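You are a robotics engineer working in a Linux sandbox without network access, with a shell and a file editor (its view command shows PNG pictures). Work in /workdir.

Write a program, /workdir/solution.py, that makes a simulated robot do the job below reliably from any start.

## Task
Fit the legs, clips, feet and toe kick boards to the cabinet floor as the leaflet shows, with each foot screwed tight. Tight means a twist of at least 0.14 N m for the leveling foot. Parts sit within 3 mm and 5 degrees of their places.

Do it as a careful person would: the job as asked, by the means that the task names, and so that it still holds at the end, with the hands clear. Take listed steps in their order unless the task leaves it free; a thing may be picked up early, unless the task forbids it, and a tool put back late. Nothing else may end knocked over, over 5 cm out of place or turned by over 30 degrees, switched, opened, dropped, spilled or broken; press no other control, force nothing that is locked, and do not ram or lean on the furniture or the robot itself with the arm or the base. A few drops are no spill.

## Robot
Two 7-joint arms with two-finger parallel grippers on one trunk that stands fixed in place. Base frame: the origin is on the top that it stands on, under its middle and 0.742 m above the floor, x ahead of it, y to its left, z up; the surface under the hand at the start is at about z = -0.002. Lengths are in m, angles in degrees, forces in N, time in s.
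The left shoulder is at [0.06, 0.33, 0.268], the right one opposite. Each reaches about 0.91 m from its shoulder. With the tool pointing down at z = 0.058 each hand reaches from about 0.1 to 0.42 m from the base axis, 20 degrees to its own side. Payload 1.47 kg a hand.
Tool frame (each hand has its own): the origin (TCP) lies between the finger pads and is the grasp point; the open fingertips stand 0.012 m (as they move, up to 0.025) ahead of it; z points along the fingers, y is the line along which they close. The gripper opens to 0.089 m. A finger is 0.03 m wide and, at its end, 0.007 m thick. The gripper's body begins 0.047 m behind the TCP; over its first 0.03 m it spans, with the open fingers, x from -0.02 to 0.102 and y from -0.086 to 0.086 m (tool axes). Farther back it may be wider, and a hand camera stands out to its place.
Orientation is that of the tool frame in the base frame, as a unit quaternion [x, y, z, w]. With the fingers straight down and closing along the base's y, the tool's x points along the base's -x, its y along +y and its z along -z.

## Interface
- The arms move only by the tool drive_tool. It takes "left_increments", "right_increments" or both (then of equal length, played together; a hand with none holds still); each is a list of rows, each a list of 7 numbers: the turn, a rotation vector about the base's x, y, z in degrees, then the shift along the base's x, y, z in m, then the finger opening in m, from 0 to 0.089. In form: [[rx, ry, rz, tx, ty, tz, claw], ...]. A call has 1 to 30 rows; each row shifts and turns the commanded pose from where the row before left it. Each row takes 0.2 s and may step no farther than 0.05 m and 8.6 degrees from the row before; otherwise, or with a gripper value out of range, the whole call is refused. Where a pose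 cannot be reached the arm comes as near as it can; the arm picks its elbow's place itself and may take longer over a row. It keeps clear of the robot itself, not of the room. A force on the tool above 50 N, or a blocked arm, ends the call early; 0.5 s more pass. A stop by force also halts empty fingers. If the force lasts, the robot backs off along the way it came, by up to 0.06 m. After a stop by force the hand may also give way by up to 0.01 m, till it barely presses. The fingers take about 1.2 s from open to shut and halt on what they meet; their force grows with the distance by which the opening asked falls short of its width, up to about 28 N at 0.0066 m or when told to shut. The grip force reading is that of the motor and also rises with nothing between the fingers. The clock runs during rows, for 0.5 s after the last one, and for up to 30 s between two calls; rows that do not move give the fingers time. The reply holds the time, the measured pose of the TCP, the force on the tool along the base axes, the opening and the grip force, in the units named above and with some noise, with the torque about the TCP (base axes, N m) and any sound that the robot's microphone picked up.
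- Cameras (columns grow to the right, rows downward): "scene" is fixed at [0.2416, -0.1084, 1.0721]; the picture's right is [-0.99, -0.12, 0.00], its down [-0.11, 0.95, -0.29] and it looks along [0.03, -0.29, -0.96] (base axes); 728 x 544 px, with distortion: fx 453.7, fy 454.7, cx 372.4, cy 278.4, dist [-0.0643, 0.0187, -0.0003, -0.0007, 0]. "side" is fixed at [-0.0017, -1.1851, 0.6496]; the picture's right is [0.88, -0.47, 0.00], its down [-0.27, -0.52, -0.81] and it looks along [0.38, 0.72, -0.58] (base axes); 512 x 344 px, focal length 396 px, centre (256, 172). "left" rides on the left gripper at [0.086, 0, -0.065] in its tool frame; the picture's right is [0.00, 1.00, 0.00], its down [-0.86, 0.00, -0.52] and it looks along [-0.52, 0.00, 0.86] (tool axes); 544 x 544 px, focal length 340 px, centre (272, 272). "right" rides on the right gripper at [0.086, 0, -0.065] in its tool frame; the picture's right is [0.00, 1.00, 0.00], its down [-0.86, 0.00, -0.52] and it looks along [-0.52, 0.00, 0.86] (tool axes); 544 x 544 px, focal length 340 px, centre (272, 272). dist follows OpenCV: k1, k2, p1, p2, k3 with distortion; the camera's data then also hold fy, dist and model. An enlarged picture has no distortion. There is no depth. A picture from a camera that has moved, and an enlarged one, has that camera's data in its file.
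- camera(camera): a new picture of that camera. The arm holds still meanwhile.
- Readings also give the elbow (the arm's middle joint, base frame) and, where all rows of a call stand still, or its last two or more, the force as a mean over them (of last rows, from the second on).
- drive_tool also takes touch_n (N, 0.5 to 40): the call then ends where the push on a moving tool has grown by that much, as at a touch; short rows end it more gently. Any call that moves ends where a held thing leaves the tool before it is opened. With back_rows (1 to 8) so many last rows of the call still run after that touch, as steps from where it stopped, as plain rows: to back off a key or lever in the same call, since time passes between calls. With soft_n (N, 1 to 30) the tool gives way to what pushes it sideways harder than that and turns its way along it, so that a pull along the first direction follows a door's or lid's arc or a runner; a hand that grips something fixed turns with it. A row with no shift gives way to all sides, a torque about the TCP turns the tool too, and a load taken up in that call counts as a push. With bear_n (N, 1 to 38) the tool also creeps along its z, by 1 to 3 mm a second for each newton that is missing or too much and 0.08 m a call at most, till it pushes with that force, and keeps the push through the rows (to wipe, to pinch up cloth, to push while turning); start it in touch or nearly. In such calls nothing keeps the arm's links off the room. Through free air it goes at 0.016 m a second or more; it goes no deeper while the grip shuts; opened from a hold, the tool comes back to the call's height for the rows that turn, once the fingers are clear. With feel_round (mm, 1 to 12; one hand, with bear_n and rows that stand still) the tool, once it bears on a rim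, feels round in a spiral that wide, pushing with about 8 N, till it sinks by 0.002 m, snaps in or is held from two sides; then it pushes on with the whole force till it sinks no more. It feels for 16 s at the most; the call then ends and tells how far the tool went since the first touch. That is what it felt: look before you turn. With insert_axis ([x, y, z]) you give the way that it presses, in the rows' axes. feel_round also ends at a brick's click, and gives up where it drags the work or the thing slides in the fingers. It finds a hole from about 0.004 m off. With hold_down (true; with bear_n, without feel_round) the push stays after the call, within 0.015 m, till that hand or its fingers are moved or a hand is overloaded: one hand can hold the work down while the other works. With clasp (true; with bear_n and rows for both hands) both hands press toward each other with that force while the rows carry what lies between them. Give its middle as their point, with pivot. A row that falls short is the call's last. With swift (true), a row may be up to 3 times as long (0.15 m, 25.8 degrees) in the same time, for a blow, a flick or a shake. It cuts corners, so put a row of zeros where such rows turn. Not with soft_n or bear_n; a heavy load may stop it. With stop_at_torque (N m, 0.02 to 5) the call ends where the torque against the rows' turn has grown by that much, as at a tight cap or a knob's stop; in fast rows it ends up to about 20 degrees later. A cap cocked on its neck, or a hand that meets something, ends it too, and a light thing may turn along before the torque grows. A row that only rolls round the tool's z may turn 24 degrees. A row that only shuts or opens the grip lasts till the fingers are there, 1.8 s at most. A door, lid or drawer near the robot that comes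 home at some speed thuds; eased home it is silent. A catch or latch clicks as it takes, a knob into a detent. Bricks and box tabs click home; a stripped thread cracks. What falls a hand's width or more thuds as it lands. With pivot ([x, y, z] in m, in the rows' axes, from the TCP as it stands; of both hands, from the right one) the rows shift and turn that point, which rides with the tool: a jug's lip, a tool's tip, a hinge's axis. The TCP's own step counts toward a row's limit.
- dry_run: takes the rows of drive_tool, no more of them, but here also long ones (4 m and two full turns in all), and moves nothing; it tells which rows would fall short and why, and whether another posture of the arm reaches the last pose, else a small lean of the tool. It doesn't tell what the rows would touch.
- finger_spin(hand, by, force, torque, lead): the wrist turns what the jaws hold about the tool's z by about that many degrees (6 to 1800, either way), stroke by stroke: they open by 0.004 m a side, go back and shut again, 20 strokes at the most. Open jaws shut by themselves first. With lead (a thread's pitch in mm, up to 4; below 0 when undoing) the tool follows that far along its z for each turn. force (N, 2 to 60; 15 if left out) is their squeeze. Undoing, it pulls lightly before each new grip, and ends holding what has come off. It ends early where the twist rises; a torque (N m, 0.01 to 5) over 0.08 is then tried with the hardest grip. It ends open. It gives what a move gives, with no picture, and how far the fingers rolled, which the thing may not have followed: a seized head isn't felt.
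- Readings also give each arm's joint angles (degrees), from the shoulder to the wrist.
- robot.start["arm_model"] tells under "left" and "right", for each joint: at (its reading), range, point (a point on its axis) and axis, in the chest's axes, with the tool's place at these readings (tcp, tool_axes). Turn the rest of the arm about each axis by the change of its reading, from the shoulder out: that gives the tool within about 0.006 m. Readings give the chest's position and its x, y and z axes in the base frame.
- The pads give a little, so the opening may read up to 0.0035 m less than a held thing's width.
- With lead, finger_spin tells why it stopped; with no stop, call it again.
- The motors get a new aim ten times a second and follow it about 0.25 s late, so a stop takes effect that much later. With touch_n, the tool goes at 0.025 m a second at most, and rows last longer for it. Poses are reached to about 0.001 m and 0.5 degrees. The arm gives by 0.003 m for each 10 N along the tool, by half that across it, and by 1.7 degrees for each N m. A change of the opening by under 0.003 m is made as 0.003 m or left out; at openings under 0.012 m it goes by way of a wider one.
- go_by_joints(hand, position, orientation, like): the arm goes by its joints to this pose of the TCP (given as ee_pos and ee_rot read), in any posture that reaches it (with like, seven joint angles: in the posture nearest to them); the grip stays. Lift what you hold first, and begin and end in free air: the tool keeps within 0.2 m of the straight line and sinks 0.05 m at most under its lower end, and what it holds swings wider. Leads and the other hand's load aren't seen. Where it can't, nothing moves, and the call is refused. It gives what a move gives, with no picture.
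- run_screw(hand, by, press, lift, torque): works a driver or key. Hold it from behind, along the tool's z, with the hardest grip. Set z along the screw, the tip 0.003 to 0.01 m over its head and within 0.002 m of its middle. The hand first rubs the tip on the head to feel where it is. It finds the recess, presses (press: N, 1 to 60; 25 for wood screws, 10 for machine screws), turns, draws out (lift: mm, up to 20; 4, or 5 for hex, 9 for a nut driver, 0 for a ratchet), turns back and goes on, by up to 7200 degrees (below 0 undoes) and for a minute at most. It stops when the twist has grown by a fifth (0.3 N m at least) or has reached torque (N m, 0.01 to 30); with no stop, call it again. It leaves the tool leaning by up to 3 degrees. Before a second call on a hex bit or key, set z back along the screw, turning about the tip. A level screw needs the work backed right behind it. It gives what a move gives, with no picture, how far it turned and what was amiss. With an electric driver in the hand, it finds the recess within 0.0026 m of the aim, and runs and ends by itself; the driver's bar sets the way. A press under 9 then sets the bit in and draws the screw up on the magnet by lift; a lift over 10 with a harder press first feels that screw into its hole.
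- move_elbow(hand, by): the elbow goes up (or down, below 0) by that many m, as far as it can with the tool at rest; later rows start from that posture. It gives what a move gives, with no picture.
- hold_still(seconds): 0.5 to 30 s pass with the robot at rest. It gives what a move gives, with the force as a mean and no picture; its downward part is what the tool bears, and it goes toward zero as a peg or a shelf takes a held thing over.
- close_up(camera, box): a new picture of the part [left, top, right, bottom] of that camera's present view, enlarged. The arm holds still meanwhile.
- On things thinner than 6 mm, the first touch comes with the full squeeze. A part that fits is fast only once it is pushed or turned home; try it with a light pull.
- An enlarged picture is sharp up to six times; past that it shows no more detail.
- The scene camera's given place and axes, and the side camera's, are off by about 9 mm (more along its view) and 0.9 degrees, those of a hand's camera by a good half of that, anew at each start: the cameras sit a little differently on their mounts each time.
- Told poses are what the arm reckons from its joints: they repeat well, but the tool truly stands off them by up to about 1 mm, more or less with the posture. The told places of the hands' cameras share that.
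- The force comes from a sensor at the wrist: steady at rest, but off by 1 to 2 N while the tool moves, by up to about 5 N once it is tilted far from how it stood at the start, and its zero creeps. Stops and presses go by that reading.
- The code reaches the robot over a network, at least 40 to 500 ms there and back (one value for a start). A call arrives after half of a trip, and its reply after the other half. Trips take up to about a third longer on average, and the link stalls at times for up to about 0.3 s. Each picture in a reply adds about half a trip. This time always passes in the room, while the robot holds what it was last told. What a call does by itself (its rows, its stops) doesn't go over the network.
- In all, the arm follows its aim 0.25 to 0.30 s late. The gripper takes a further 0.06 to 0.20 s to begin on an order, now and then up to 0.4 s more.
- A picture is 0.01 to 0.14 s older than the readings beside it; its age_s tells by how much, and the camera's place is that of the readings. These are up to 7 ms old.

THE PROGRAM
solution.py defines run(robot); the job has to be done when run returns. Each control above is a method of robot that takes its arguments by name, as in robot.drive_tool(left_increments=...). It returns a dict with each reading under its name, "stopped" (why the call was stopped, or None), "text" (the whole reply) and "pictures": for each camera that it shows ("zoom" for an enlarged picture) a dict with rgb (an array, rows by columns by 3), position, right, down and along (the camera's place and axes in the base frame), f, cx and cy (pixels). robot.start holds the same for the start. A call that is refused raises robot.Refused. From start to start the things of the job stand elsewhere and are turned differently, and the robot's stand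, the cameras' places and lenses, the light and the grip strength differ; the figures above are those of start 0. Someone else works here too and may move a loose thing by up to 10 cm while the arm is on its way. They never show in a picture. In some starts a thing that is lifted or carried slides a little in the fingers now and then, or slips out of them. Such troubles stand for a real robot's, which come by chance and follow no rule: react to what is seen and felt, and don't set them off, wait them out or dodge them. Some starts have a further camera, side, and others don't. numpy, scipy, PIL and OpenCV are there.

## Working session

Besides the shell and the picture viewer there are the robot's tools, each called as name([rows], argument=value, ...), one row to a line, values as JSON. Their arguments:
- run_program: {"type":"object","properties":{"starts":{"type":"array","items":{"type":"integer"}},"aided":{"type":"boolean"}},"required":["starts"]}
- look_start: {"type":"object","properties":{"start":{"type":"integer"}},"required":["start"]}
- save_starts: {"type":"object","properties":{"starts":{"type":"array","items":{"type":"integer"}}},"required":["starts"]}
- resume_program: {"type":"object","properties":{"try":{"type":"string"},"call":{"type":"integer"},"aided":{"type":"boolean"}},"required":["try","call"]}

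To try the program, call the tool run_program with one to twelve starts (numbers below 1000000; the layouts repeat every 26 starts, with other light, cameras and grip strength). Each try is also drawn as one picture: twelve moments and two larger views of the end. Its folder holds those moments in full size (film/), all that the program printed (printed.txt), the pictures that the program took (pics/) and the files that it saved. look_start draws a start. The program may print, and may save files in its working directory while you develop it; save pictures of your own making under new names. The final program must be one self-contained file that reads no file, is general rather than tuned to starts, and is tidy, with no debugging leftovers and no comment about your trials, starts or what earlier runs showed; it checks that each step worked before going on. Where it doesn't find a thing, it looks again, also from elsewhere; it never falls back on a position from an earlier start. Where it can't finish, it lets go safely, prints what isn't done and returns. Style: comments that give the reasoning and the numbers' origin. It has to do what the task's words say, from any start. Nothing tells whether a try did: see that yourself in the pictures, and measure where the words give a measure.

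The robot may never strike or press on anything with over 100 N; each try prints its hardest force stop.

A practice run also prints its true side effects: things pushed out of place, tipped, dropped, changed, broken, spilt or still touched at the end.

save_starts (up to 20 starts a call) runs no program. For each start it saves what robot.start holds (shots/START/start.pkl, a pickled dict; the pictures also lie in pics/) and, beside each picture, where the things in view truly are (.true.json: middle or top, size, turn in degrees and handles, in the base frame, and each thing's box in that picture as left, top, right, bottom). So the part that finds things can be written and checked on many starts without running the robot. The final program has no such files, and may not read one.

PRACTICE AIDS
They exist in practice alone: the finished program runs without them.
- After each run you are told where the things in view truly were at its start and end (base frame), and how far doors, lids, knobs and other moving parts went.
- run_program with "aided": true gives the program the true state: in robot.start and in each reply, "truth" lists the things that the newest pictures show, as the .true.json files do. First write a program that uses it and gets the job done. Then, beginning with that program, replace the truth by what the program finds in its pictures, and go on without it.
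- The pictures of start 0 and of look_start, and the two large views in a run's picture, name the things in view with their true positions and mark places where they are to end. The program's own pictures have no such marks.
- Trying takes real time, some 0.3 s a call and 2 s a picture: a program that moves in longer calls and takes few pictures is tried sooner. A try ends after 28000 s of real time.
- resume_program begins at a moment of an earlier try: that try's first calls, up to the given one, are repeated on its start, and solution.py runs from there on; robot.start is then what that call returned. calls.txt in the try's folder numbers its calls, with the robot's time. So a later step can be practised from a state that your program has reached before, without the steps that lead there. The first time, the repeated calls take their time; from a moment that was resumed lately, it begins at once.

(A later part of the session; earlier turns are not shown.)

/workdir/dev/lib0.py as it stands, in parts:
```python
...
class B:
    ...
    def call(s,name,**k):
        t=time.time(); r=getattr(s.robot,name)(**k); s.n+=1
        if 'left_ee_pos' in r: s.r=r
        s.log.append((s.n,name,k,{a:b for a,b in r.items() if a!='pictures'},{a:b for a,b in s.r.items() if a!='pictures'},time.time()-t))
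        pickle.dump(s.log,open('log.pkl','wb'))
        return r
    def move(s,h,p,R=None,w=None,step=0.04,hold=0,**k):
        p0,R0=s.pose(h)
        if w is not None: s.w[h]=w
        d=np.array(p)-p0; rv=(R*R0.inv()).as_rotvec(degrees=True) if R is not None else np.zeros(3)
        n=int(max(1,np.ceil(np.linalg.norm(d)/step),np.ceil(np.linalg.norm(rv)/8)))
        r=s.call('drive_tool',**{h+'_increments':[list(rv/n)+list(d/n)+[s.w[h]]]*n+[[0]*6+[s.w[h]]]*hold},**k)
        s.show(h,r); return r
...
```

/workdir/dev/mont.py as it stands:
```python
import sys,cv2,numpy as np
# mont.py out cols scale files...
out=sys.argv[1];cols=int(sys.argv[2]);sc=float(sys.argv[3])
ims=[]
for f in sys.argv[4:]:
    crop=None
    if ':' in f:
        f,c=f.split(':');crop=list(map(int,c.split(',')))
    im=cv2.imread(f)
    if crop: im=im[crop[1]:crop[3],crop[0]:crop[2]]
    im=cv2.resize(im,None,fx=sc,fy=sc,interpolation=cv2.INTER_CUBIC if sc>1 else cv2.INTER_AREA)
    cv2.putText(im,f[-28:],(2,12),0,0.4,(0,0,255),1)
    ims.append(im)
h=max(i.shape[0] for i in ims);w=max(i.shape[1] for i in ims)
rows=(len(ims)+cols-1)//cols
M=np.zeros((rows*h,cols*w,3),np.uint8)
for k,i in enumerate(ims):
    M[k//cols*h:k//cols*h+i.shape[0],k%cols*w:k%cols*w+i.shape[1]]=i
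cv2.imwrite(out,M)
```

View /workdir/v/a.jpg

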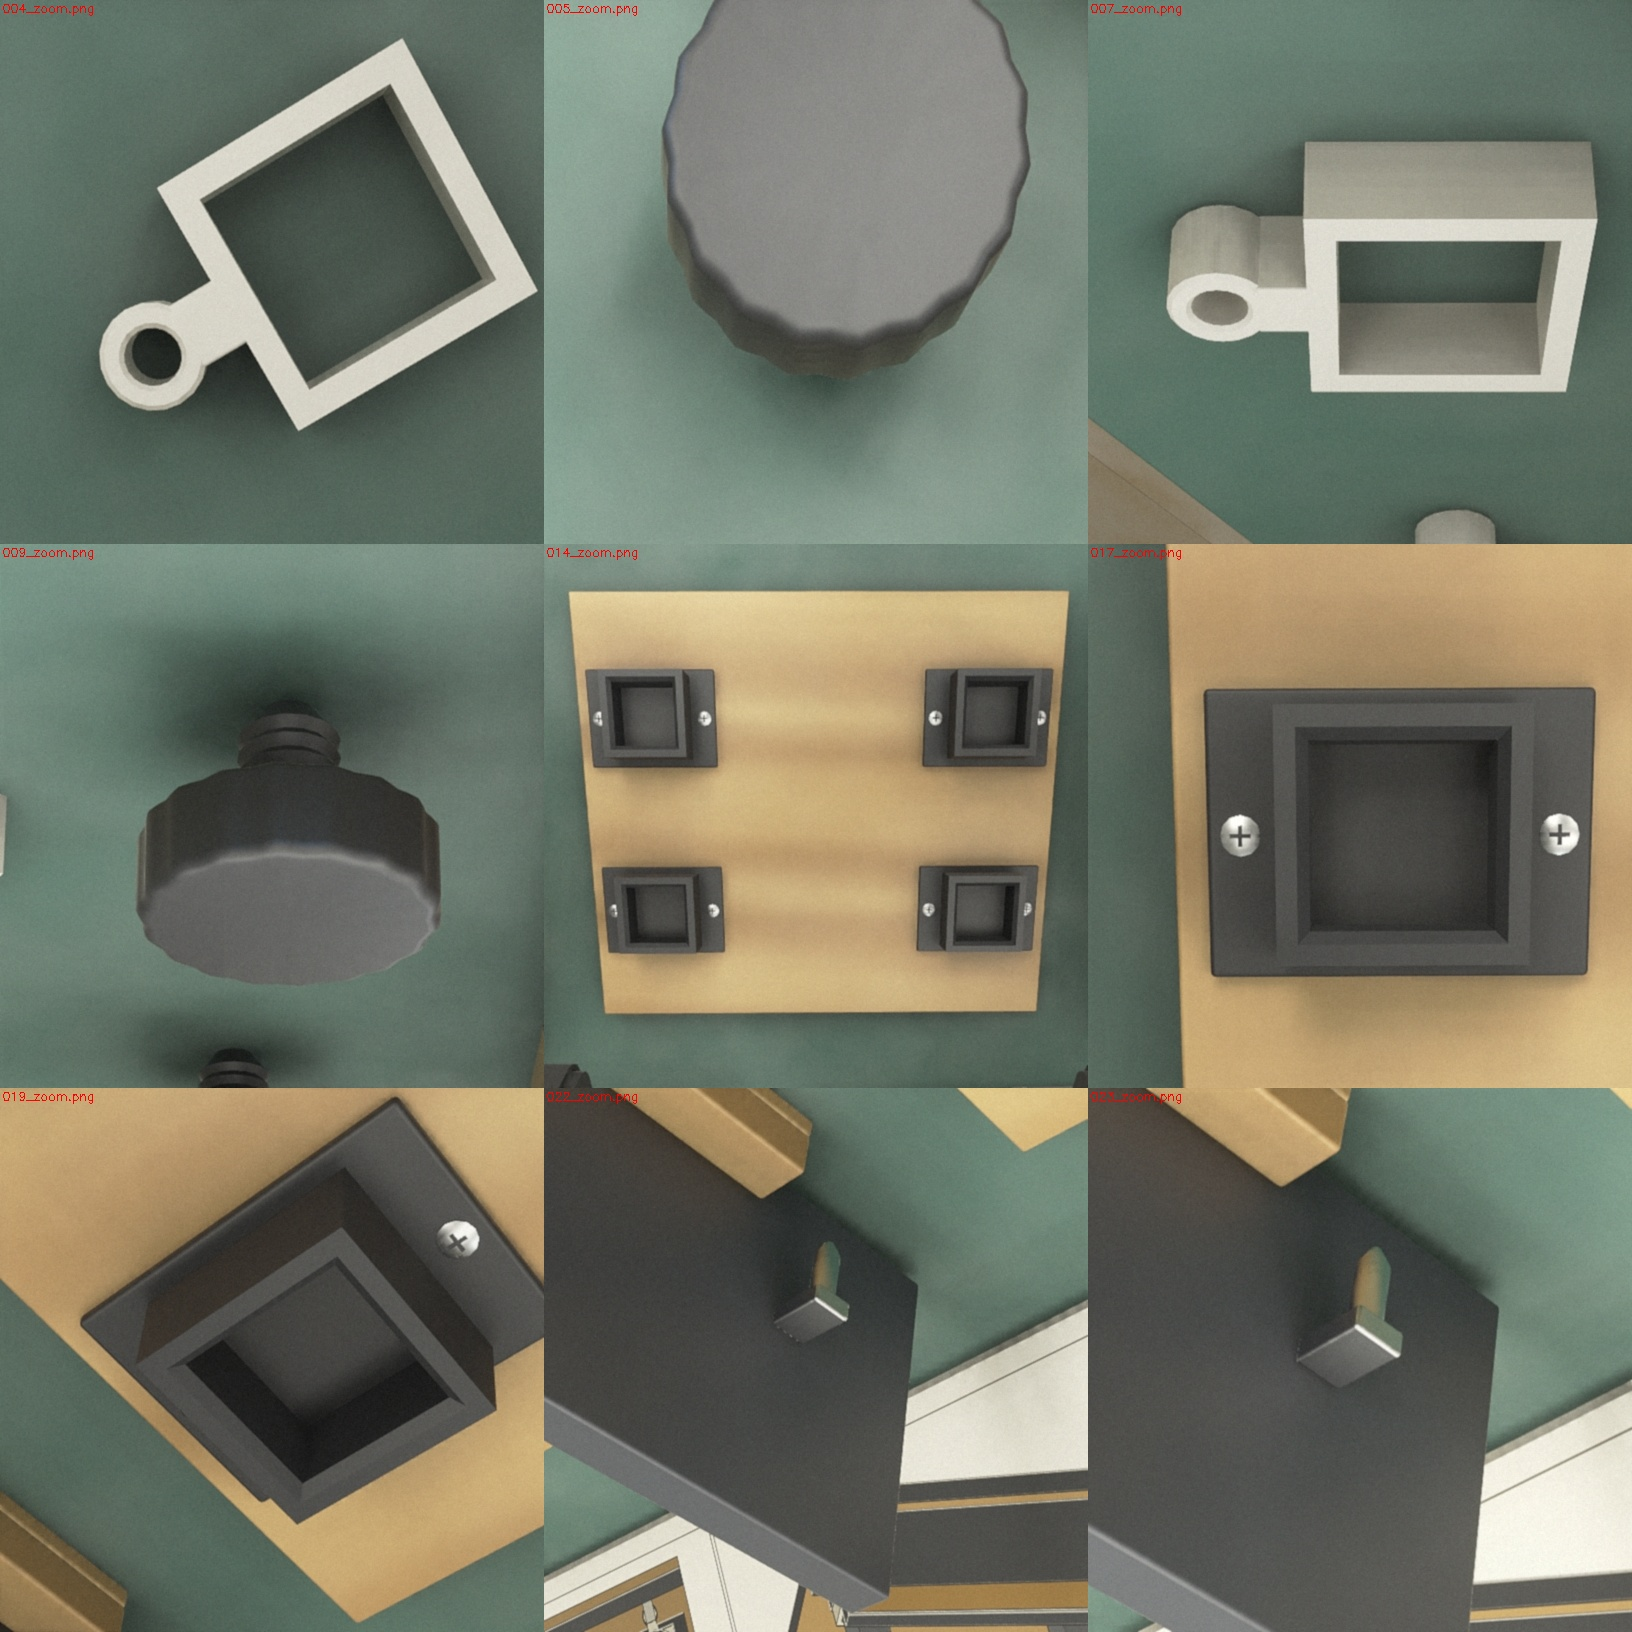

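View /workdir/v/b.jpg

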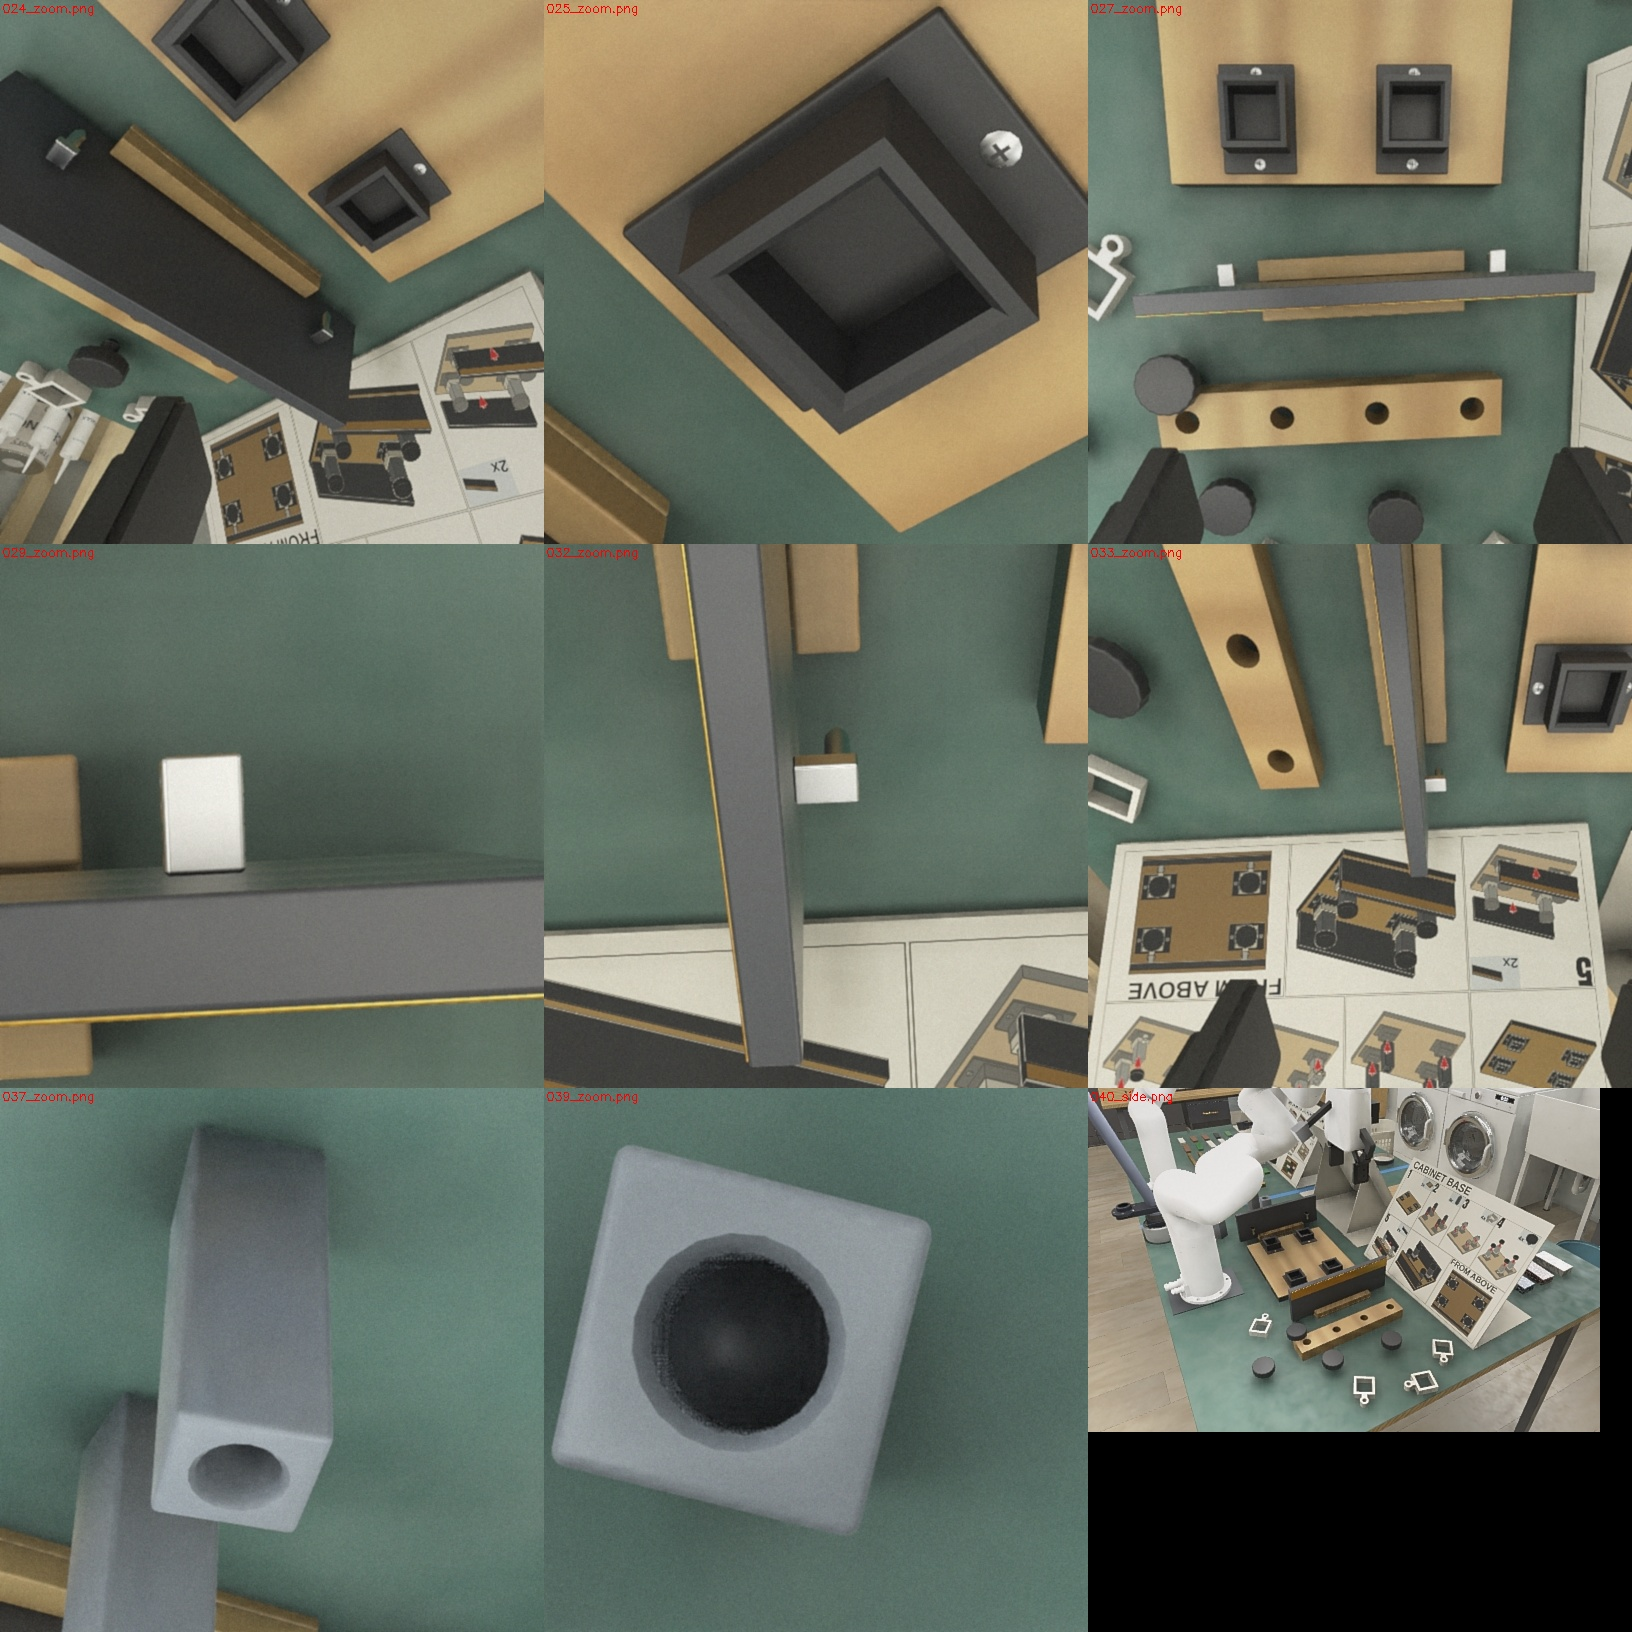

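View /workdir/v/c.jpg

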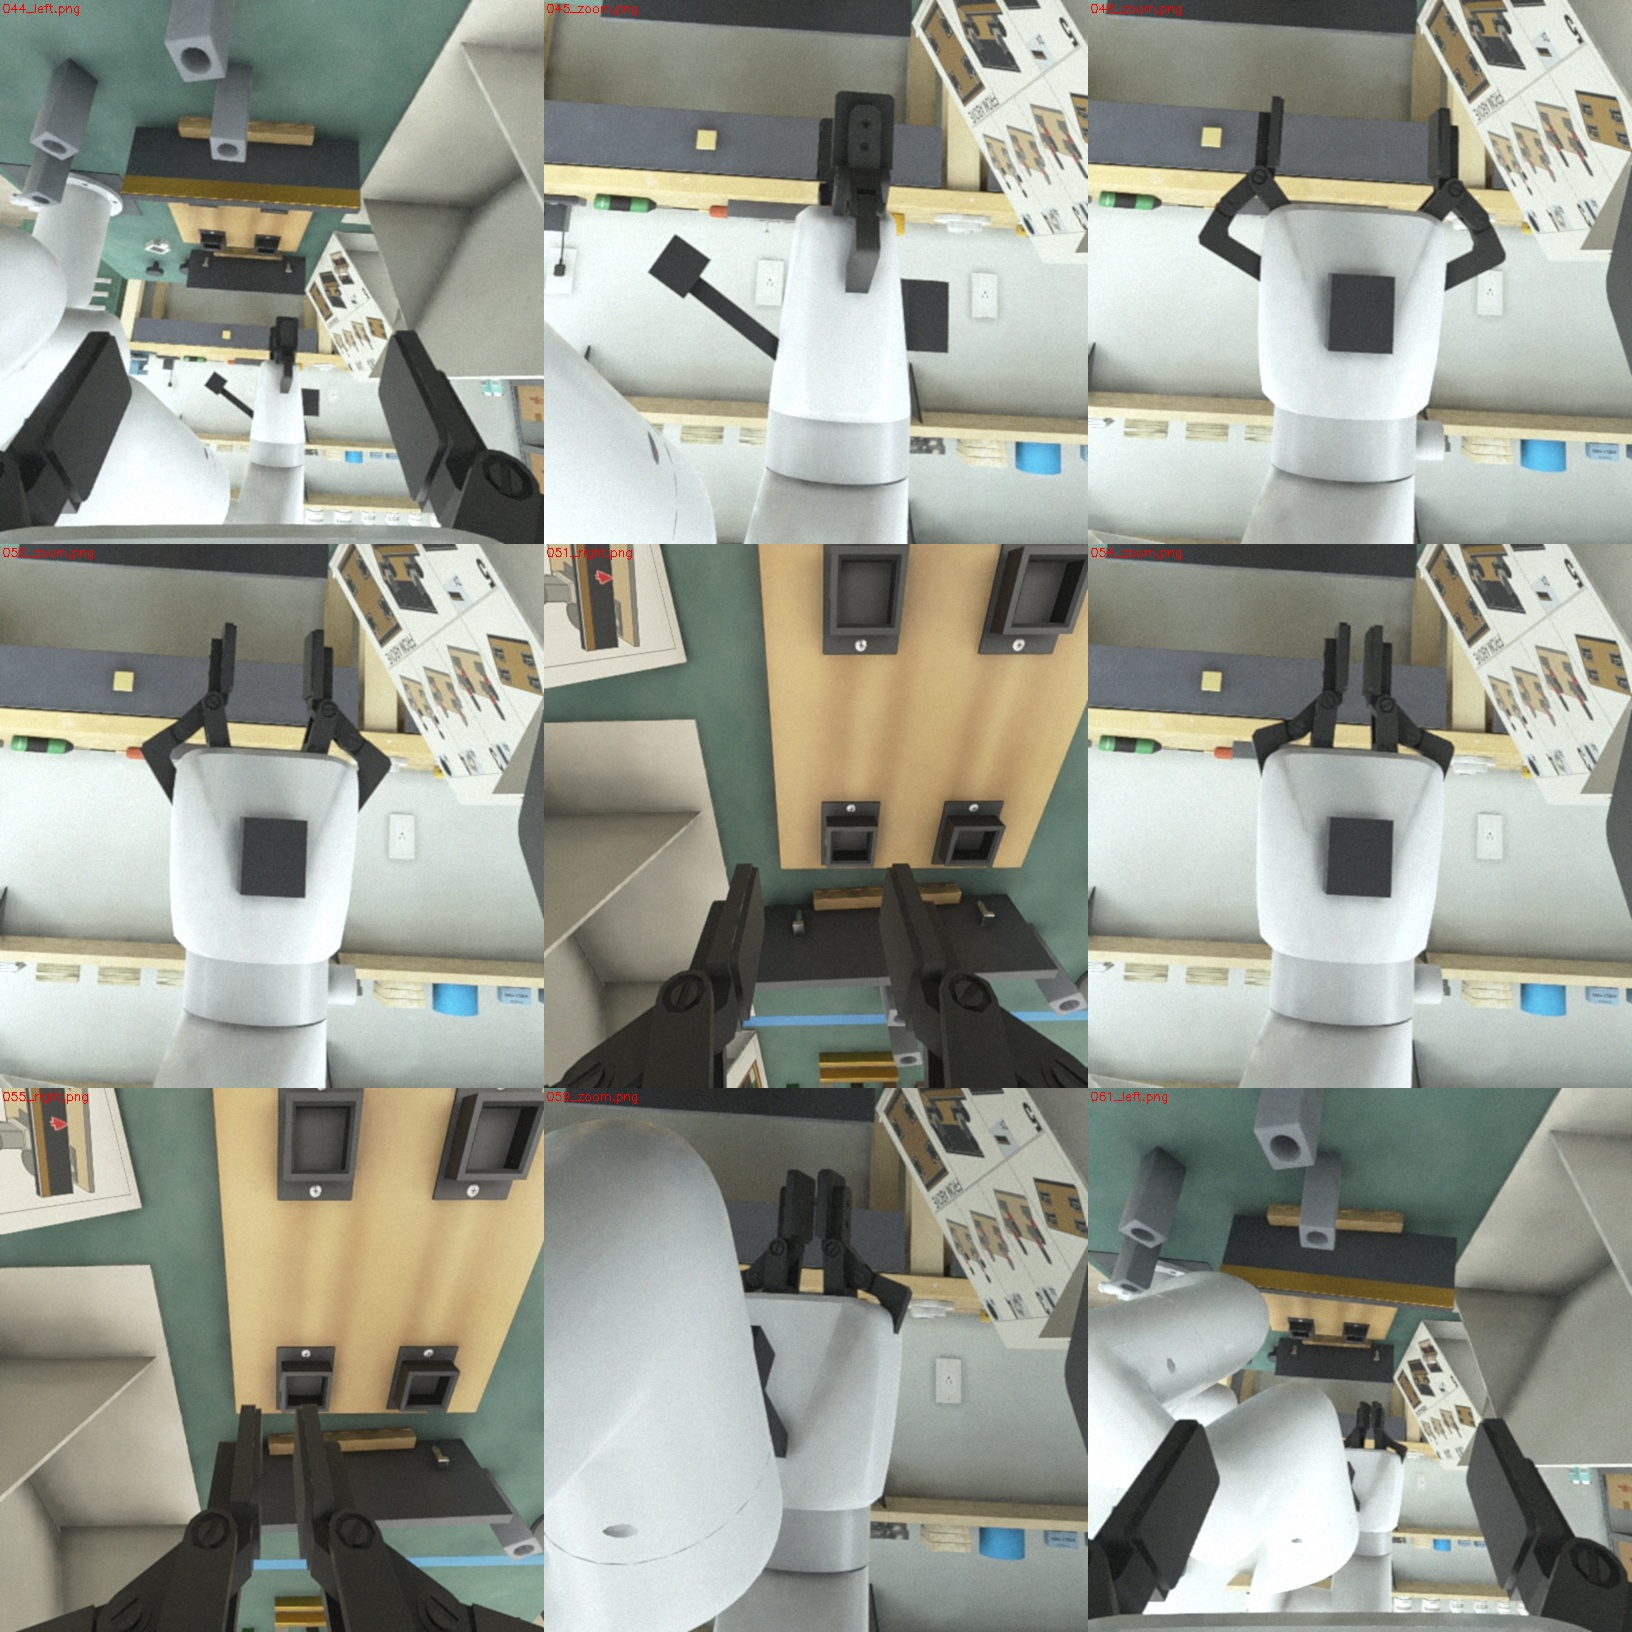

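```bash
cd /workdir; cat > dev/meas.py <<'E'
import json,numpy as np,cv2
from scipy.spatial.transform import Rotation as Rot
from scipy.optimize import least_squares
np.set_printoptions(precision=2,suppress=True,linewidth=150)
D='/workdir/runs/004_start0/pics/'
def cam(n):
    c=json.load(open(D+n+'.json')); return c
def pose(c,e):
    R=np.array([c['right'],c['down'],c['along']]).T
    return np.array(c['position'])+R@e[:3],R@Rot.from_rotvec(e[3:6]).as_matrix()
def proj(c,e,X):
    p,R=pose(c,e); v=(np.array(X)-p)@R
    return np.array([c['cx']+c['f']*v[0]/v[2],c['cy']+c['f']*v[1]/v[2]])
def back(c,e,uv,z):
    p,R=pose(c,e); d=R@np.array([(uv[0]-c['cx'])/c['f'],(uv[1]-c['cy'])/c['f'],1]); return p+d*(z-p[2])/d[2]
def tri(e,*obs):
    r=least_squares(lambda X:np.concatenate([proj(cam(n),e,X)-uv for n,uv in obs]),[.3,-.4,0]); return r.x*1000,np.abs(r.fun).max()
# floor corners, plate corners, socket corners
def res(x):
    e=x[:6]; zt,sx,sy,zp,px,py,so,zs=x[6:]
    cx,cy=0.32,-0.337; o=[]
    def A(n,X,uv): o.append(proj(cam(n+'_zoom'),e,X)-uv)
    A('014',[cx-.115,cy-.13,zt],(569-544,591-544));A('014',[cx-.115,cy+.13,zt],(1069-544,591-544));A('014',[cx+.115,cy-.13,zt],(604-544,1013-544));A('014',[cx+.115,cy+.13,zt],(1036-544,1011-544))
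    A('024',[cx+.115,cy-.13,zt],(388,282));A('025',[cx+.115,cy-.13,zt],(900-544,532));A('027',[cx+.115,cy-.13,zt],(1501-1088,183));A('027',[cx-.115,cy-.13,zt],(1171-1088,183));A('033',[cx+.115,cy-.13,zt],(1507-1088,771-544))
    A('014',[cx-sx-px,cy-sy-py,zp],(586-544,669-544));A('014',[cx-sx-px,cy+sy+py,zp],(1053-544,668-544));A('014',[cx+sx+px,cy+sy+py,zp],(1032-544,950-544));A('014',[cx+sx+px,cy-sy+py,zp],(725-544,952-544))
    A('017',[cx+sx-px,cy-sy-py,zp],(1204-1088,689-544));A('017',[cx+sx-px,cy-sy+py,zp],(1595-1088,687-544));A('017',[cx+sx+px,cy-sy-py,zp],(1211-1088,976-544));A('017',[cx+sx+px,cy-sy+py,zp],(1587-1088,974-544))
    A('017',[cx+sx-so,cy-sy-so,zs],(1272-1088,704-544));A('017',[cx+sx-so,cy-sy+so,zs],(1535-1088,702-544));A('017',[cx+sx+so,cy-sy-so,zs],(1276-1088,964-544));A('017',[cx+sx+so,cy-sy+so,zs],(1531-1088,963-544))
    A('025',[cx+sx-so,cy-sy-so,zs],(678-544,274));A('025',[cx+sx-so,cy-sy+so,zs],(884-544,138));A('025',[cx+sx+so,cy-sy-so,zs],(839-544,434));A('025',[cx+sx+so,cy-sy+so,zs],(1039-544,321));A('025',[cx+sx-px,cy-sy-py,zp],(623-544,236))
    return np.concatenate(o+[e[:3]/.004,e[3:]/.006,[(zs-0.037)/.0005]])
r=least_squares(res,[0]*6+[.016,.05,.095,.018,.025,.033,.021,.037]); e=r.x[:6]
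if __name__=='__main__':
    print(r.x*1000,np.abs(r.fun).max())
    c=cam('017_zoom'); zs=r.x[-1]
    print('chamfer',[back(c,e,(u-1088,v-544),zs)*1000 for u,v in[(1295,727),(1511,726),(1508,941)]],[back(c,e,(u-1088,v-544),zs-.002)*1000 for u,v in[(1309,740),(1497,740),(1495,930)]])
    print('screws',[back(c,e,(u-1088,v-544),r.x[9]+.001)*1000 for u,v in[(1240,835),(1560,834),(1220,835),(1260,835)]])
    c=cam('004_zoom'); P=[back(c,e,uv,.012)*1000 for uv in[(157,188),(402,38),(537,291),(298,431),(200,200),(390,85),(496,279),(309,389),(153,355),(99,355),(124,355),(211,280),(246,342),(113,355)]]
    m=np.mean(P[:4],0); ax=(P[0]+P[3]-P[1]-P[2]);ax/=np.linalg.norm(ax);ay=np.cross([0,0,1],ax)
    print('clip',m,[np.array([(p-m)@ax,(p-m)@ay]) for p in P])
    print('bracket',tri(e,('029_zoom',(162,759-544)),('032_zoom',(857-544,764-544)),('023_zoom',(1358-1088,1326-1088))),tri(e,('029_zoom',(241,755-544)),('032_zoom',(858-544,800-544)),('023_zoom',(1401-1088,1357-1088))),tri(e,('029_zoom',(245,871-544)),('032_zoom',(797-544,803-544)),('023_zoom',(1341-1088,1387-1088))))
    print('pin tip',tri(e,('032_zoom',(836-544,731-544)),('023_zoom',(1376-1088,1250-1088))))
    print('board end',tri(e,('032_zoom',(802-544,1064-544)),('022_zoom',(888-544,1597-1088)),('027_zoom',(1595-1088,272))),tri(e,('032_zoom',(750-544,1066-544)),('022_zoom',(845-544,1612-1088)),('027_zoom',(1594-1088,292))))
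    c=cam('027_zoom'); print([back(c,e,(u-1088,v),z)*1000 for u,v,z in[(1226,275,.048),(1497,261,.048),(1134,295,.093),(1136,317,.093),(1187,422,.024),(1282,417,.024),(1472,408,.024),(1460,408,.024),(1484,408,.024)]])
    c=cam('009_zoom'); f=np.array([.233,-.709,0]); 
    for rr,z in[(.022,.033),(.022,.021),(.022,.019),(.007,.002),(.005,-.002)]: print(rr,z,proj(c,e,f+[-rr,0,z])+[0,544],proj(c,e,f+[0,rr,z])+[0,544],proj(c,e,f+[0,-rr,z])+[0,544])
    c=cam('039_zoom'); P=[back(c,np.zeros(6),(u-544,v-1088),.083)*1000 for u,v in[(634,1342),(846,1342),(619,1143),(934,1220)]];print('leg',np.linalg.norm(P[0]-P[1]),np.linalg.norm(P[2]-P[3]))
E
python3 dev/meas.py
python3 - <<'E'
import pickle
L=pickle.load(open('/workdir/runs/004_start0/log.pkl','rb'))
for l in L[:14]: print(l[1],round(l[-1],2),l[3].get('time_s'))
E
```

```text
[-4.05  0.67 -5.08 -5.06  6.97  5.76 16.35 52.33 90.12 19.51 24.7  33.7  21.04 37.47] 2.1437547733003726
chamfer [array([ 355.01, -444.61,   37.47]), array([ 355.01, -409.76,   37.47]), array([ 389.56, -409.65,   37.47])] [array([ 356.95, -442.43,   35.47]), array([ 357.09, -411.79,   35.47]), array([ 387.89, -411.65,   35.47])]
screws [array([ 372.31, -455.18,   20.51]), array([ 372.4 , -399.  ,   20.51]), array([ 372.29, -458.68,   20.51]), array([ 372.32, -451.67,   20.51])]
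clip [ 263.71 -782.41   12.  ] [array([ 20.05, -20.11]), array([-20.16, -20.13]), array([-20.06,  20.13]), array([20.17, 20.11]), array([ 15.61, -15.59]), array([-15.62, -15.51]), array([-15.73,  15.61]), array([15.66, 15.59]), array([32.86, -0.25]), array([39.67, -4.25]), array([36.52, -2.4 ]), array([20.02, -5.18]), array([20.17,  5.02]), array([37.9 , -3.21])]
bracket (array([ 423.22, -513.07,   44.95]), np.float64(4.342930939948644)) (array([ 432.91, -512.62,   44.94]), np.float64(4.167223882384064)) (array([ 433.71, -526.6 ,   44.33]), np.float64(4.288449118150254))
pin tip (array([ 427.21, -516.89,   23.93]), np.float64(0.35516214601830143))
board end (array([ 466.89, -525.2 ,   93.84]), np.float64(1.6746936054906882)) (array([ 466.25, -536.63,   94.62]), np.float64(3.047051276776074))
[array([ 248.95, -528.92,   48.  ]), array([ 426.75, -520.2 ,   48.  ]), array([ 209.79, -538.38,   93.  ]), array([ 209.57, -550.78,   93.  ]), array([ 205.18, -639.86,   24.  ]), array([ 277.54, -636.17,   24.  ]), array([ 422.04, -629.62,   24.  ]), array([ 412.9 , -629.58,   24.  ]), array([ 431.19, -629.66,   24.  ])]
0.022 0.033 [290.35 850.95] [439.12 924.49] [138.07 925.3 ]
0.022 0.021 [289.76 772.64] [436.61 851.17] [139.53 851.94]
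0.022 0.019 [289.66 759.81] [436.2  839.13] [139.77 839.9 ]
0.007 0.002 [287.76 713.29] [333.59 739.17] [240.99 739.4 ]
0.005 -0.002 [287.46 697.48] [320.06 716.15] [254.2  716.32]
leg 18.938202776271222 28.4318159498198
drive_tool 2.53 3.2
drive_tool 2.31 6.0
close_up 1.29 None
close_up 0.36 None
drive_tool 1.65 8.8
close_up 0.51 None
drive_tool 1.17 10.7
close_up 0.49 None
drive_tool 1.38 12.6
drive_tool 2.38 15.2
drive_tool 1.42 17.6
close_up 0.48 None
drive_tool 1.36 19.4
close_up 0.48 None
```

```bash
cd /workdir
cat > dev/kin.py <<'E'
import numpy as np
from scipy.spatial.transform import Rotation as Rot
SH={'left':np.array([0.06,0.33,0.268]),'right':np.array([0.06,-0.33,0.268])}
SIGN={'left':np.array([-1,1,-1,1,-1,1,-1.]),'right':np.ones(7)}
LO=np.radians([-175,-116,-175,-3,-175,-95,-175]);HI=np.radians([175,118,175,181,175,178,175])
OFF=np.array([[0,0,0],[0,0,0],[0,0,.293],[.0525,0,0],[-.0775,0,.3425],[0,0,0],[-.076,0,.247]])
def rz(a):
    c,s=np.cos(a),np.sin(a);R=np.zeros(np.shape(a)+(3,3));R[...,0,0]=c;R[...,0,1]=-s;R[...,1,0]=s;R[...,1,1]=c;R[...,2,2]=1;return R
def ry(a):
    c,s=np.cos(a),np.sin(a);R=np.zeros(np.shape(a)+(3,3));R[...,0,0]=c;R[...,0,2]=s;R[...,2,0]=-s;R[...,2,2]=c;R[...,1,1]=1;return R
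def fk(h,q):
    q=np.atleast_2d(q);R=np.eye(3)[None];p=SH[h][None];Rs=[];ps=[]
    for j in range(7):
        p=p+R@OFF[j]; R=R@(ry if j%2 else rz)(q[:,j]+(np.pi if j==6 else 0)); Rs.append(R);ps.append(np.broadcast_to(p,(len(q),3)))
    return np.stack(Rs,1),np.stack(ps,1)
def wrap(a): return (a+np.pi)%(2*np.pi)-np.pi
def ik(h,p,R,q7=np.radians(np.arange(-170,171,5.))):
    R6=R@rz(-q7-np.pi); W=p-R6@OFF[6]-SH[h]; d=np.linalg.norm(W,axis=1)
    a=np.hypot(.293,.0525);b=np.hypot(.3425,.0775);c=(d*d-a*a-b*b)/(2*a*b)
    ok=np.abs(c)<1;q7,R6,W,c=q7[ok],R6[ok],W[ok],c[ok]
    q4=np.arccos(c)+np.arctan2(.0525,.293)+np.arctan2(.0775,.3425)
    w4=ry(-q4)@np.array([.0525,0,.293])+OFF[4]; w6=np.einsum('nji,nj->ni',R6,W)
    rho=np.hypot(w6[:,0],w6[:,2]);out=[]
    for s in(1,-1):
        with np.errstate(invalid='ignore'): q6=wrap(-np.arctan2(w6[:,0],w6[:,2])+s*np.arccos(w4[:,2]/rho))
        w5=np.einsum('nij,nj->ni',ry(q6),w6); q5=wrap(np.arctan2(w4[:,1],w4[:,0])-np.arctan2(w5[:,1],w5[:,0]))
        R3=R6@ry(-q6)@rz(-q5)@ry(-q4)
        for t in(1,-1):
            out.append(np.stack([np.arctan2(t*R3[:,1,2],t*R3[:,0,2]),t*np.arccos(np.clip(R3[:,2,2],-1,1)),np.arctan2(t*R3[:,2,1],-t*R3[:,2,0]),q4,q5,q6,q7],1))
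    Q=np.concatenate(out); return Q[((Q>LO)&(Q<HI)).all(1)]
def qof(r,h): return np.radians(r[h+'_joint angles'])*SIGN[h]
def tool(yaw,tilt=0): return rz(np.radians(yaw))@np.diag([1.,-1,-1])@ry(np.radians(tilt))
if __name__=='__main__':
    import pickle
    np.set_printoptions(precision=1,suppress=True,linewidth=150)
    L=pickle.load(open('/workdir/runs/004_start0/log.pkl','rb'))
    for l in L[::8]:
        r=l[4]
        for h in SH:
            R,p=fk(h,qof(r,h)); print(h,(p[0,6]-r[h+'_ee_pos'])*1000,(Rot.from_matrix(R[0,6])*Rot.from_quat(r[h+'_ee_rot']).inv()).as_rotvec(degrees=True),(p[0,3]-r[h+'_elbow'])*1000)
    Q=ik('right',np.array([.19,-.33,.1]),tool(0)); R,p=fk('right',Q); print(np.abs(p[:,6]-[.19,-.33,.1]).max(),np.abs(R[:,6]-tool(0)).max())
    print(np.c_[np.degrees(Q),p[:,3]*1000][p[:,3,2]>.4][::5])
E
python3 dev/kin.py
```

```text
left [ 0.2  0.4 -0.2] [ 0. -0.  0.] [0.5 0.2 0.3]
right [-0.1  0.3 -0.6] [ 0.1  0.  -0. ] [-0.1 -0.3 -0.4]
left [ 0.1  0.  -0.2] [ 0.  -0.  -0.1] [0.7 0.5 0.3]
right [ 0.3  0.3 -0.8] [ 0.1 -0.  -0. ] [-0.3 -0.1 -0.5]
left [ 0.1  0.  -0.2] [ 0.  -0.  -0.1] [-0.3  0.5  0.2]
right [ 0.3 -0.2  0.2] [-0.1 -0.   0. ] [-0.  -0.2  0. ]
left [-0.   0.  -0.2] [ 0.  -0.  -0.1] [-0.3  0.5  0.2]
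right [0.  0.4 0.1] [-0.  0. -0.] [-0.2 -0.3  0.2]
left [-0.1 -0.6  0. ] [-0.  -0.1 -0. ] [ 0.3 -0.1 -0.6]
right [ 0.5  0.2 -0.3] [ 0.  -0.   0.1] [-0.4  0.4  0.3]
left [0.3 0.4 0.1] [ 0.  -0.   0.1] [-0.3 -0.4  0.1]
right [ 0.1 -0.2 -0.1] [-0. -0. -0.] [ 0.  -0.5  0.1]
left [ 0.3  0.4 -0. ] [0.1 0.1 0. ] [-0.2 -0.3  0.6]
right [-0.  -0.1 -0.3] [-0.1  0.   0.1] [ 0.1 -0.4 -0.2]
2.220446049250313e-16 3.981323262342012e-16
[[-166.1   25.6  170.4  164.4  173.7  -41.1 -170.   -15.4 -357.6  554.6]
 [-135.    31.6  150.2  165.8  158.1  -44.4 -145.    -2.7 -429.7  541.4]
 [-110.4   44.5  136.3  168.8  142.7  -53.1 -120.    31.9 -509.9  503.5]
 [ -89.1   67.4  126.3  173.   128.4  -71.7  -95.   106.4 -587.9  409.2]
 [ 106.    48.1 -134.1  169.6 -139.7  -55.8  115.    43.  -133.3  490.7]
 [ 129.6   33.6 -146.9  166.3 -155.   -45.6  140.     2.  -215.   536.4]
 [ 159.4   26.3 -165.9  164.5 -170.6  -41.4  165.   -14.1 -288.4  553.3]
 [  33.4  -28.4  -22.5  165.1  164.4  -42.6 -155.    -9.7 -400.1  548.8]
 [  60.4  -38.4  -38.8  167.5  148.8  -48.8 -130.    14.5 -476.8  522.9]
 [  82.6  -56.7  -50.   171.2  133.8  -62.6 -105.    70.6 -559.7  457.1]
 [ -82.6  -56.7   50.   171.2 -133.8  -62.6  105.    70.6 -100.3  457.1]
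 [ -60.4  -38.4   38.8  167.5 -148.8  -48.8  130.    14.5 -183.2  522.9]
 [ -33.4  -28.4   22.5  165.1 -164.4  -42.6  155.    -9.7 -259.9  548.8]]
```

```bash
cd /workdir; cat >> dev/lib0.py <<'E'
from kin import *
np.set_printoptions(precision=1,suppress=True,linewidth=150)
def goq(s,h,q):
    R,p=fk(h,q); t=s.r['time_s']; q0=qof(s.r,h)
    try: r=s.call('go_by_joints',hand=h,position=p[0,6].tolist(),orientation=Rot.from_matrix(R[0,6]).as_quat().tolist(),like=(np.degrees(q)*SIGN[h]).tolist())
    except s.robot.Refused as e:
        print('REFUSED',p[0,6]*1000,np.degrees(q),str(e)[:300]); return False
    ex=[l for l in r['text'].split('\n') if not l.startswith(('left_','right_','chest','time_s','left joints allow','right joints allow'))]
    print('go',h,p[0,6]*1000,'dt %.1f real %.1f'%(r['time_s']-t,s.log[-1][-1]),'maxdq %.0f'%np.degrees(np.abs(q-q0).max()),'err',np.degrees(qof(r,h)-q),(np.array(r[h+'_ee_pos'])-p[0,6])*1000,r['stopped'],ex); return True
def best(s,h,p,R,near=0.02):
    Q=ik(h,np.array(p),R); _,P=fk(h,Q)
    return Q[np.argmax(P[:,3,2]-near*np.abs(Q-qof(s.r,h))[:,:6].sum(1))]
B.goq=goq;B.best=best
E
cat > solution.py <<'E'
import sys; sys.path.insert(0,'/workdir/dev')
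from lib0 import *
def run(robot):
    b=B(robot)
    b.goq('left',b.best('left',[0.35,0.25,0.35],tool(0)))
    h='right'
    b.move(h,b.pose(h)[0],w=0.055)
    for yaw in(-90,0):
      for r in(0.3,0.22,0.2,0.18,0.16,0.14,0.13,0.12,0.11,0.10,0.09):
        Q=ik(h,np.array([0.06,-0.33-r,0.07]),tool(yaw))
        if r<0.21: Q=Q[Q[:,5]<0]
        _,P=fk(h,Q)
        b.goq(h,Q[np.argmax(P[:,3,2]-0.02*np.abs(Q-qof(b.r,h)).sum(1))])
    b.goq(h,b.best(h,[0.3,-0.6,0.3],tool(0)))
    b.goq(h,b.best(h,[0.34,-0.53,0.16],tool(90)))
    b.goq(h,b.best(h,[0.34,-0.53,0.125],tool(90)))
    b.goq(h,b.best(h,[0.34,-0.53,0.117],tool(90)))
    b.goq(h,b.best(h,[0.34,-0.53,0.110],tool(90)))
    b.move(h,[0.34,-0.53,0.2])
    b.goq(h,b.best(h,[0.34,-0.53,0.2],tool(120)))
    b.goq(h,b.best(h,[0.34,-0.53,0.2],tool(170)))
    b.goq(h,b.best(h,[0.2,-0.9,0.2],tool(0)))
    b.goq(h,b.best(h,[0.25,0.0,0.2],tool(0)))
    b.goq(h,b.best(h,[0.25,0.001,0.2],tool(0)))
    b.goq(h,b.best(h,[0.35,-0.33,0.3],tool(0)))
    # left camera looks at the right arm
    b.goq('left',b.best('left',[0.30,0.32,0.46],tool(90-15,-58)))
    for q in([0,-20,0,130,0,70,0],[-45,-20,0,130,0,70,0],[-90,-20,0,130,0,70,0],[-135,-20,0,130,0,70,0],[-170,-20,0,130,0,70,0],[-90,-20,0,130,90,70,0],[-20,-20,0,130,90,70,0],[-20,-20,0,130,-90,70,0],[-20,-20,0,130,170,-70,0],[30,-20,0,130,170,-70,0],[-90,-20,60,130,0,70,0],[-160,-30,120,120,40,50,0]):
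        if b.goq(h,np.radians(q)):
            for c in('left','scene','side'): b.call('camera',camera=c)
    b.goq('left',b.best('left',[0.35,0.1,0.25],tool(15,-58)))
    b.call('camera',camera='left')
    b.goq(h,b.best(h,[0.2,-0.6,0.3],tool(-60)))
    b.goq(h,b.best(h,[0.25,-0.25,0.2],tool(-45,-50)))
    b.call('camera',camera='right')
E
```

```text
(no output)
```

run_program(starts=[0], aided=true)

```text
start 0: the program ran to its end; ended at 104 s after 90 calls; force stops 0; side effects: none; picture: runs/005_start0/film.png
truly, at the start (base frame, m): cabinet floor middle [0.32, -0.337, 0.018], turned -90.0 degrees; cabinet leg middle [0.086, -0.201, 0.041], turned 29.0 degrees; toe kick clip middle [0.363, -0.825, 0.005], turned -104.0 degrees; cabinet leg middle [0.314, -0.07, 0.041], turned -90.0 degrees; toe kick clip middle [0.144, -0.527, 0.005], turned 143.0 degrees; cabinet leg middle [0.297, 0.017, 0.041], turned 16.0 degrees; toe kick clip middle [0.259, -0.791, 0.005], turned -30.0 degrees; cabinet leg middle [0.156, -0.091, 0.041], turned 37.0 degrees; toe kick clip middle [0.454, -0.785, 0.005], turned -35.0 degrees; toe kick board middle [0.328, -0.154, 0.048], turned -176.0 degrees; toe kick board middle [0.339, -0.53, 0.048], turned 3.0 degrees; leveling foot middle [0.197, -0.609, 0.02], turned -153.0 degrees; leveling foot middle [0.105, -0.663, 0.016], turned 11.0 degrees; leveling foot middle [0.233, -0.709, 0.016], turned -85.0 degrees; leveling foot middle [0.366, -0.72, 0.016], turned -25.0 degrees; leaflet middle [0.588, -0.132, 0.131], turned 91.0 degrees
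truly, at the end (base frame, m): cabinet floor middle [0.32, -0.337, 0.018], turned -90.0 degrees; cabinet leg middle [0.086, -0.201, 0.041], turned 29.0 degrees; toe kick clip middle [0.363, -0.825, 0.005], turned -104.0 degrees; cabinet leg middle [0.314, -0.07, 0.041], turned -90.0 degrees; toe kick clip middle [0.144, -0.527, 0.005], turned 143.0 degrees; cabinet leg middle [0.297, 0.017, 0.041], turned 16.0 degrees; toe kick clip middle [0.259, -0.791, 0.005], turned -30.0 degrees; cabinet leg middle [0.156, -0.091, 0.041], turned 37.0 degrees; toe kick clip middle [0.454, -0.785, 0.005], turned -35.0 degrees; toe kick board middle [0.328, -0.154, 0.048], turned -176.0 degrees; toe kick board middle [0.339, -0.53, 0.048], turned 3.0 degrees; leveling foot middle [0.197, -0.609, 0.02], turned -153.0 degrees; leveling foot middle [0.105, -0.663, 0.016], turned 11.0 degrees; leveling foot middle [0.233, -0.709, 0.016], turned -85.0 degrees; leveling foot middle [0.366, -0.72, 0.016], turned -25.0 degrees; board stand middle [0.327, -0.147, 0.007], turned 4.0 degrees
xdq 49 err [-2.6  0.6  3.2  0.2 -0.9 -0.   0.8] [-0.5  0.4 -0.3] None []
go right [ 200. -900.  200.] dt 4.2 real 3.5 maxdq 179 err [ 2.6 -0.4 -3.5 -0.   1.9 -0.1 -1.3] [-0.4  0.4 -0.2] None []
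go right [250.   0. 200.] dt 4.0 real 3.2 maxdq 141 err [ 5.2  1.3 -4.7 -0.  -2.3  0.4  2.2] [-0.3  0.1  0.4] None []
go right [250.   1. 200.] dt 0.8 real 0.6 maxdq 5 err [ 5.1  1.3 -4.7 -0.1 -2.1  0.4  2.1] [-0.3 -0.   0.2] None []
go right [ 350. -330.  300.] dt 2.0 real 1.6 maxdq 73 err [ 6.3  1.9 -4.4 -0.2 -3.1  1.1  3.6] [-0.3 -0.1  0.2] None []
go left [300. 320. 460.] dt 1.7 real 1.9 maxdq 44 err [ 0.2 -0.2 -0.1  0.2  0.1 -0.2 -0.1] [-0.3  0.4 -0.5] None []
go right [ 433.5 -330.   270. ] dt 3.9 real 3.5 maxdq 154 err [-0.2 -0.1  0.1  0.1  0.2  0.  -0.1] [-0.3  0.1 -0.2] None []
go right [ 324.1 -594.1  270. ] dt 2.1 real 1.7 maxdq 45 err [-0.5  0.   0.2  0.1  0.3  0.  -0.4] [-1.1 -0.4 -0.3] None []
go right [  60.  -703.5  270. ] dt 2.0 real 1.5 maxdq 44 err [ 2.9  0.1 -2.6 -0.1 -0.8  0.2  0.7] [-0.7  0.1  0. ] None []
go right [-204.1 -594.1  270. ] dt 1.9 real 1.4 maxdq 48 err [ 4.4  0.  -3.9  0.  -1.5  0.   1.3] [-0.6  0.8 -0.1] None []
go right [-307.8 -394.9  270. ] dt 1.7 real 1.3 maxdq 39 err [ 5.4  0.3 -5.  -0.2 -1.5  0.1  1.1] [-0.9  1.2 -0.6] None []
go right [ 266.1 -774.   463.7] dt 2.9 real 2.4 maxdq 92 err [ 2.8  0.  -2.2 -0.2 -0.8 -0.9  0.1] [0.6 0.5 0.3] None []
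go right [ 547.7 -288.2  463.7] dt 3.1 real 2.4 maxdq 67 err [-1.1  0.1  0.8 -0.2  0.   0.4  0. ] [ 0.2 -1.4  0.2] None []
go right [ 406.7 -675.5  463.7] dt 5.3 real 3.9 maxdq 180 err [-0.6 -0.1  0.6  0.1  0.2 -0.2 -0.4] [0.1 0.8 0. ] None []
go right [ 254.  -448.3  273.7] dt 6.1 real 3.9 maxdq 260 err [ 4.2  0.  -3.   0.1 -1.1 -0.2  1.9] [ 0.2  0.4 -0.7] None []
go right [ 275.4 -257.4  273.7] dt 1.9 real 1.4 maxdq 46 err [-0.1  0.2  0.  -0.1  0.1 -0.1  0.1] [0.2 0.3 0.1] None []
go right [ 364.5 -538.3  209.8] dt 4.4 real 3.3 maxdq 170 err [ 3.5  1.9 -2.9 -0.1 -2.1  0.1  1.7] [ 0.2 -0.2  0.5] None []
go right [ 469.2 -614.2   87.4] dt 2.5 real 1.8 maxdq 74 err [ 2.3 -2.  -2.7 -0.1  2.6  1.2 -1.5] [-0.4  0.8 -0.3] None []
go left [350. 100. 250.] dt 2.6 real 1.9 maxdq 39 err [-0.2 -0.3  0.2  0.2  0.1 -0.2 -0.2] [-0.1  0.2  0.2] None []
go right [ 200. -600.  300.] dt 4.0 real 3.1 maxdq 168 err [ 20.5  15.8  -5.9   1.8 -15.   -4.5  18.8] [-0.5  0.6  0.1] None []
go right [ 250. -250.  200.] dt 6.0 real 5.1 maxdq 186 err [ 8.   2.2 -7.4  0.3 -1.9 -1.1  3. ] [-0.4  0.8  0.7] None []
```

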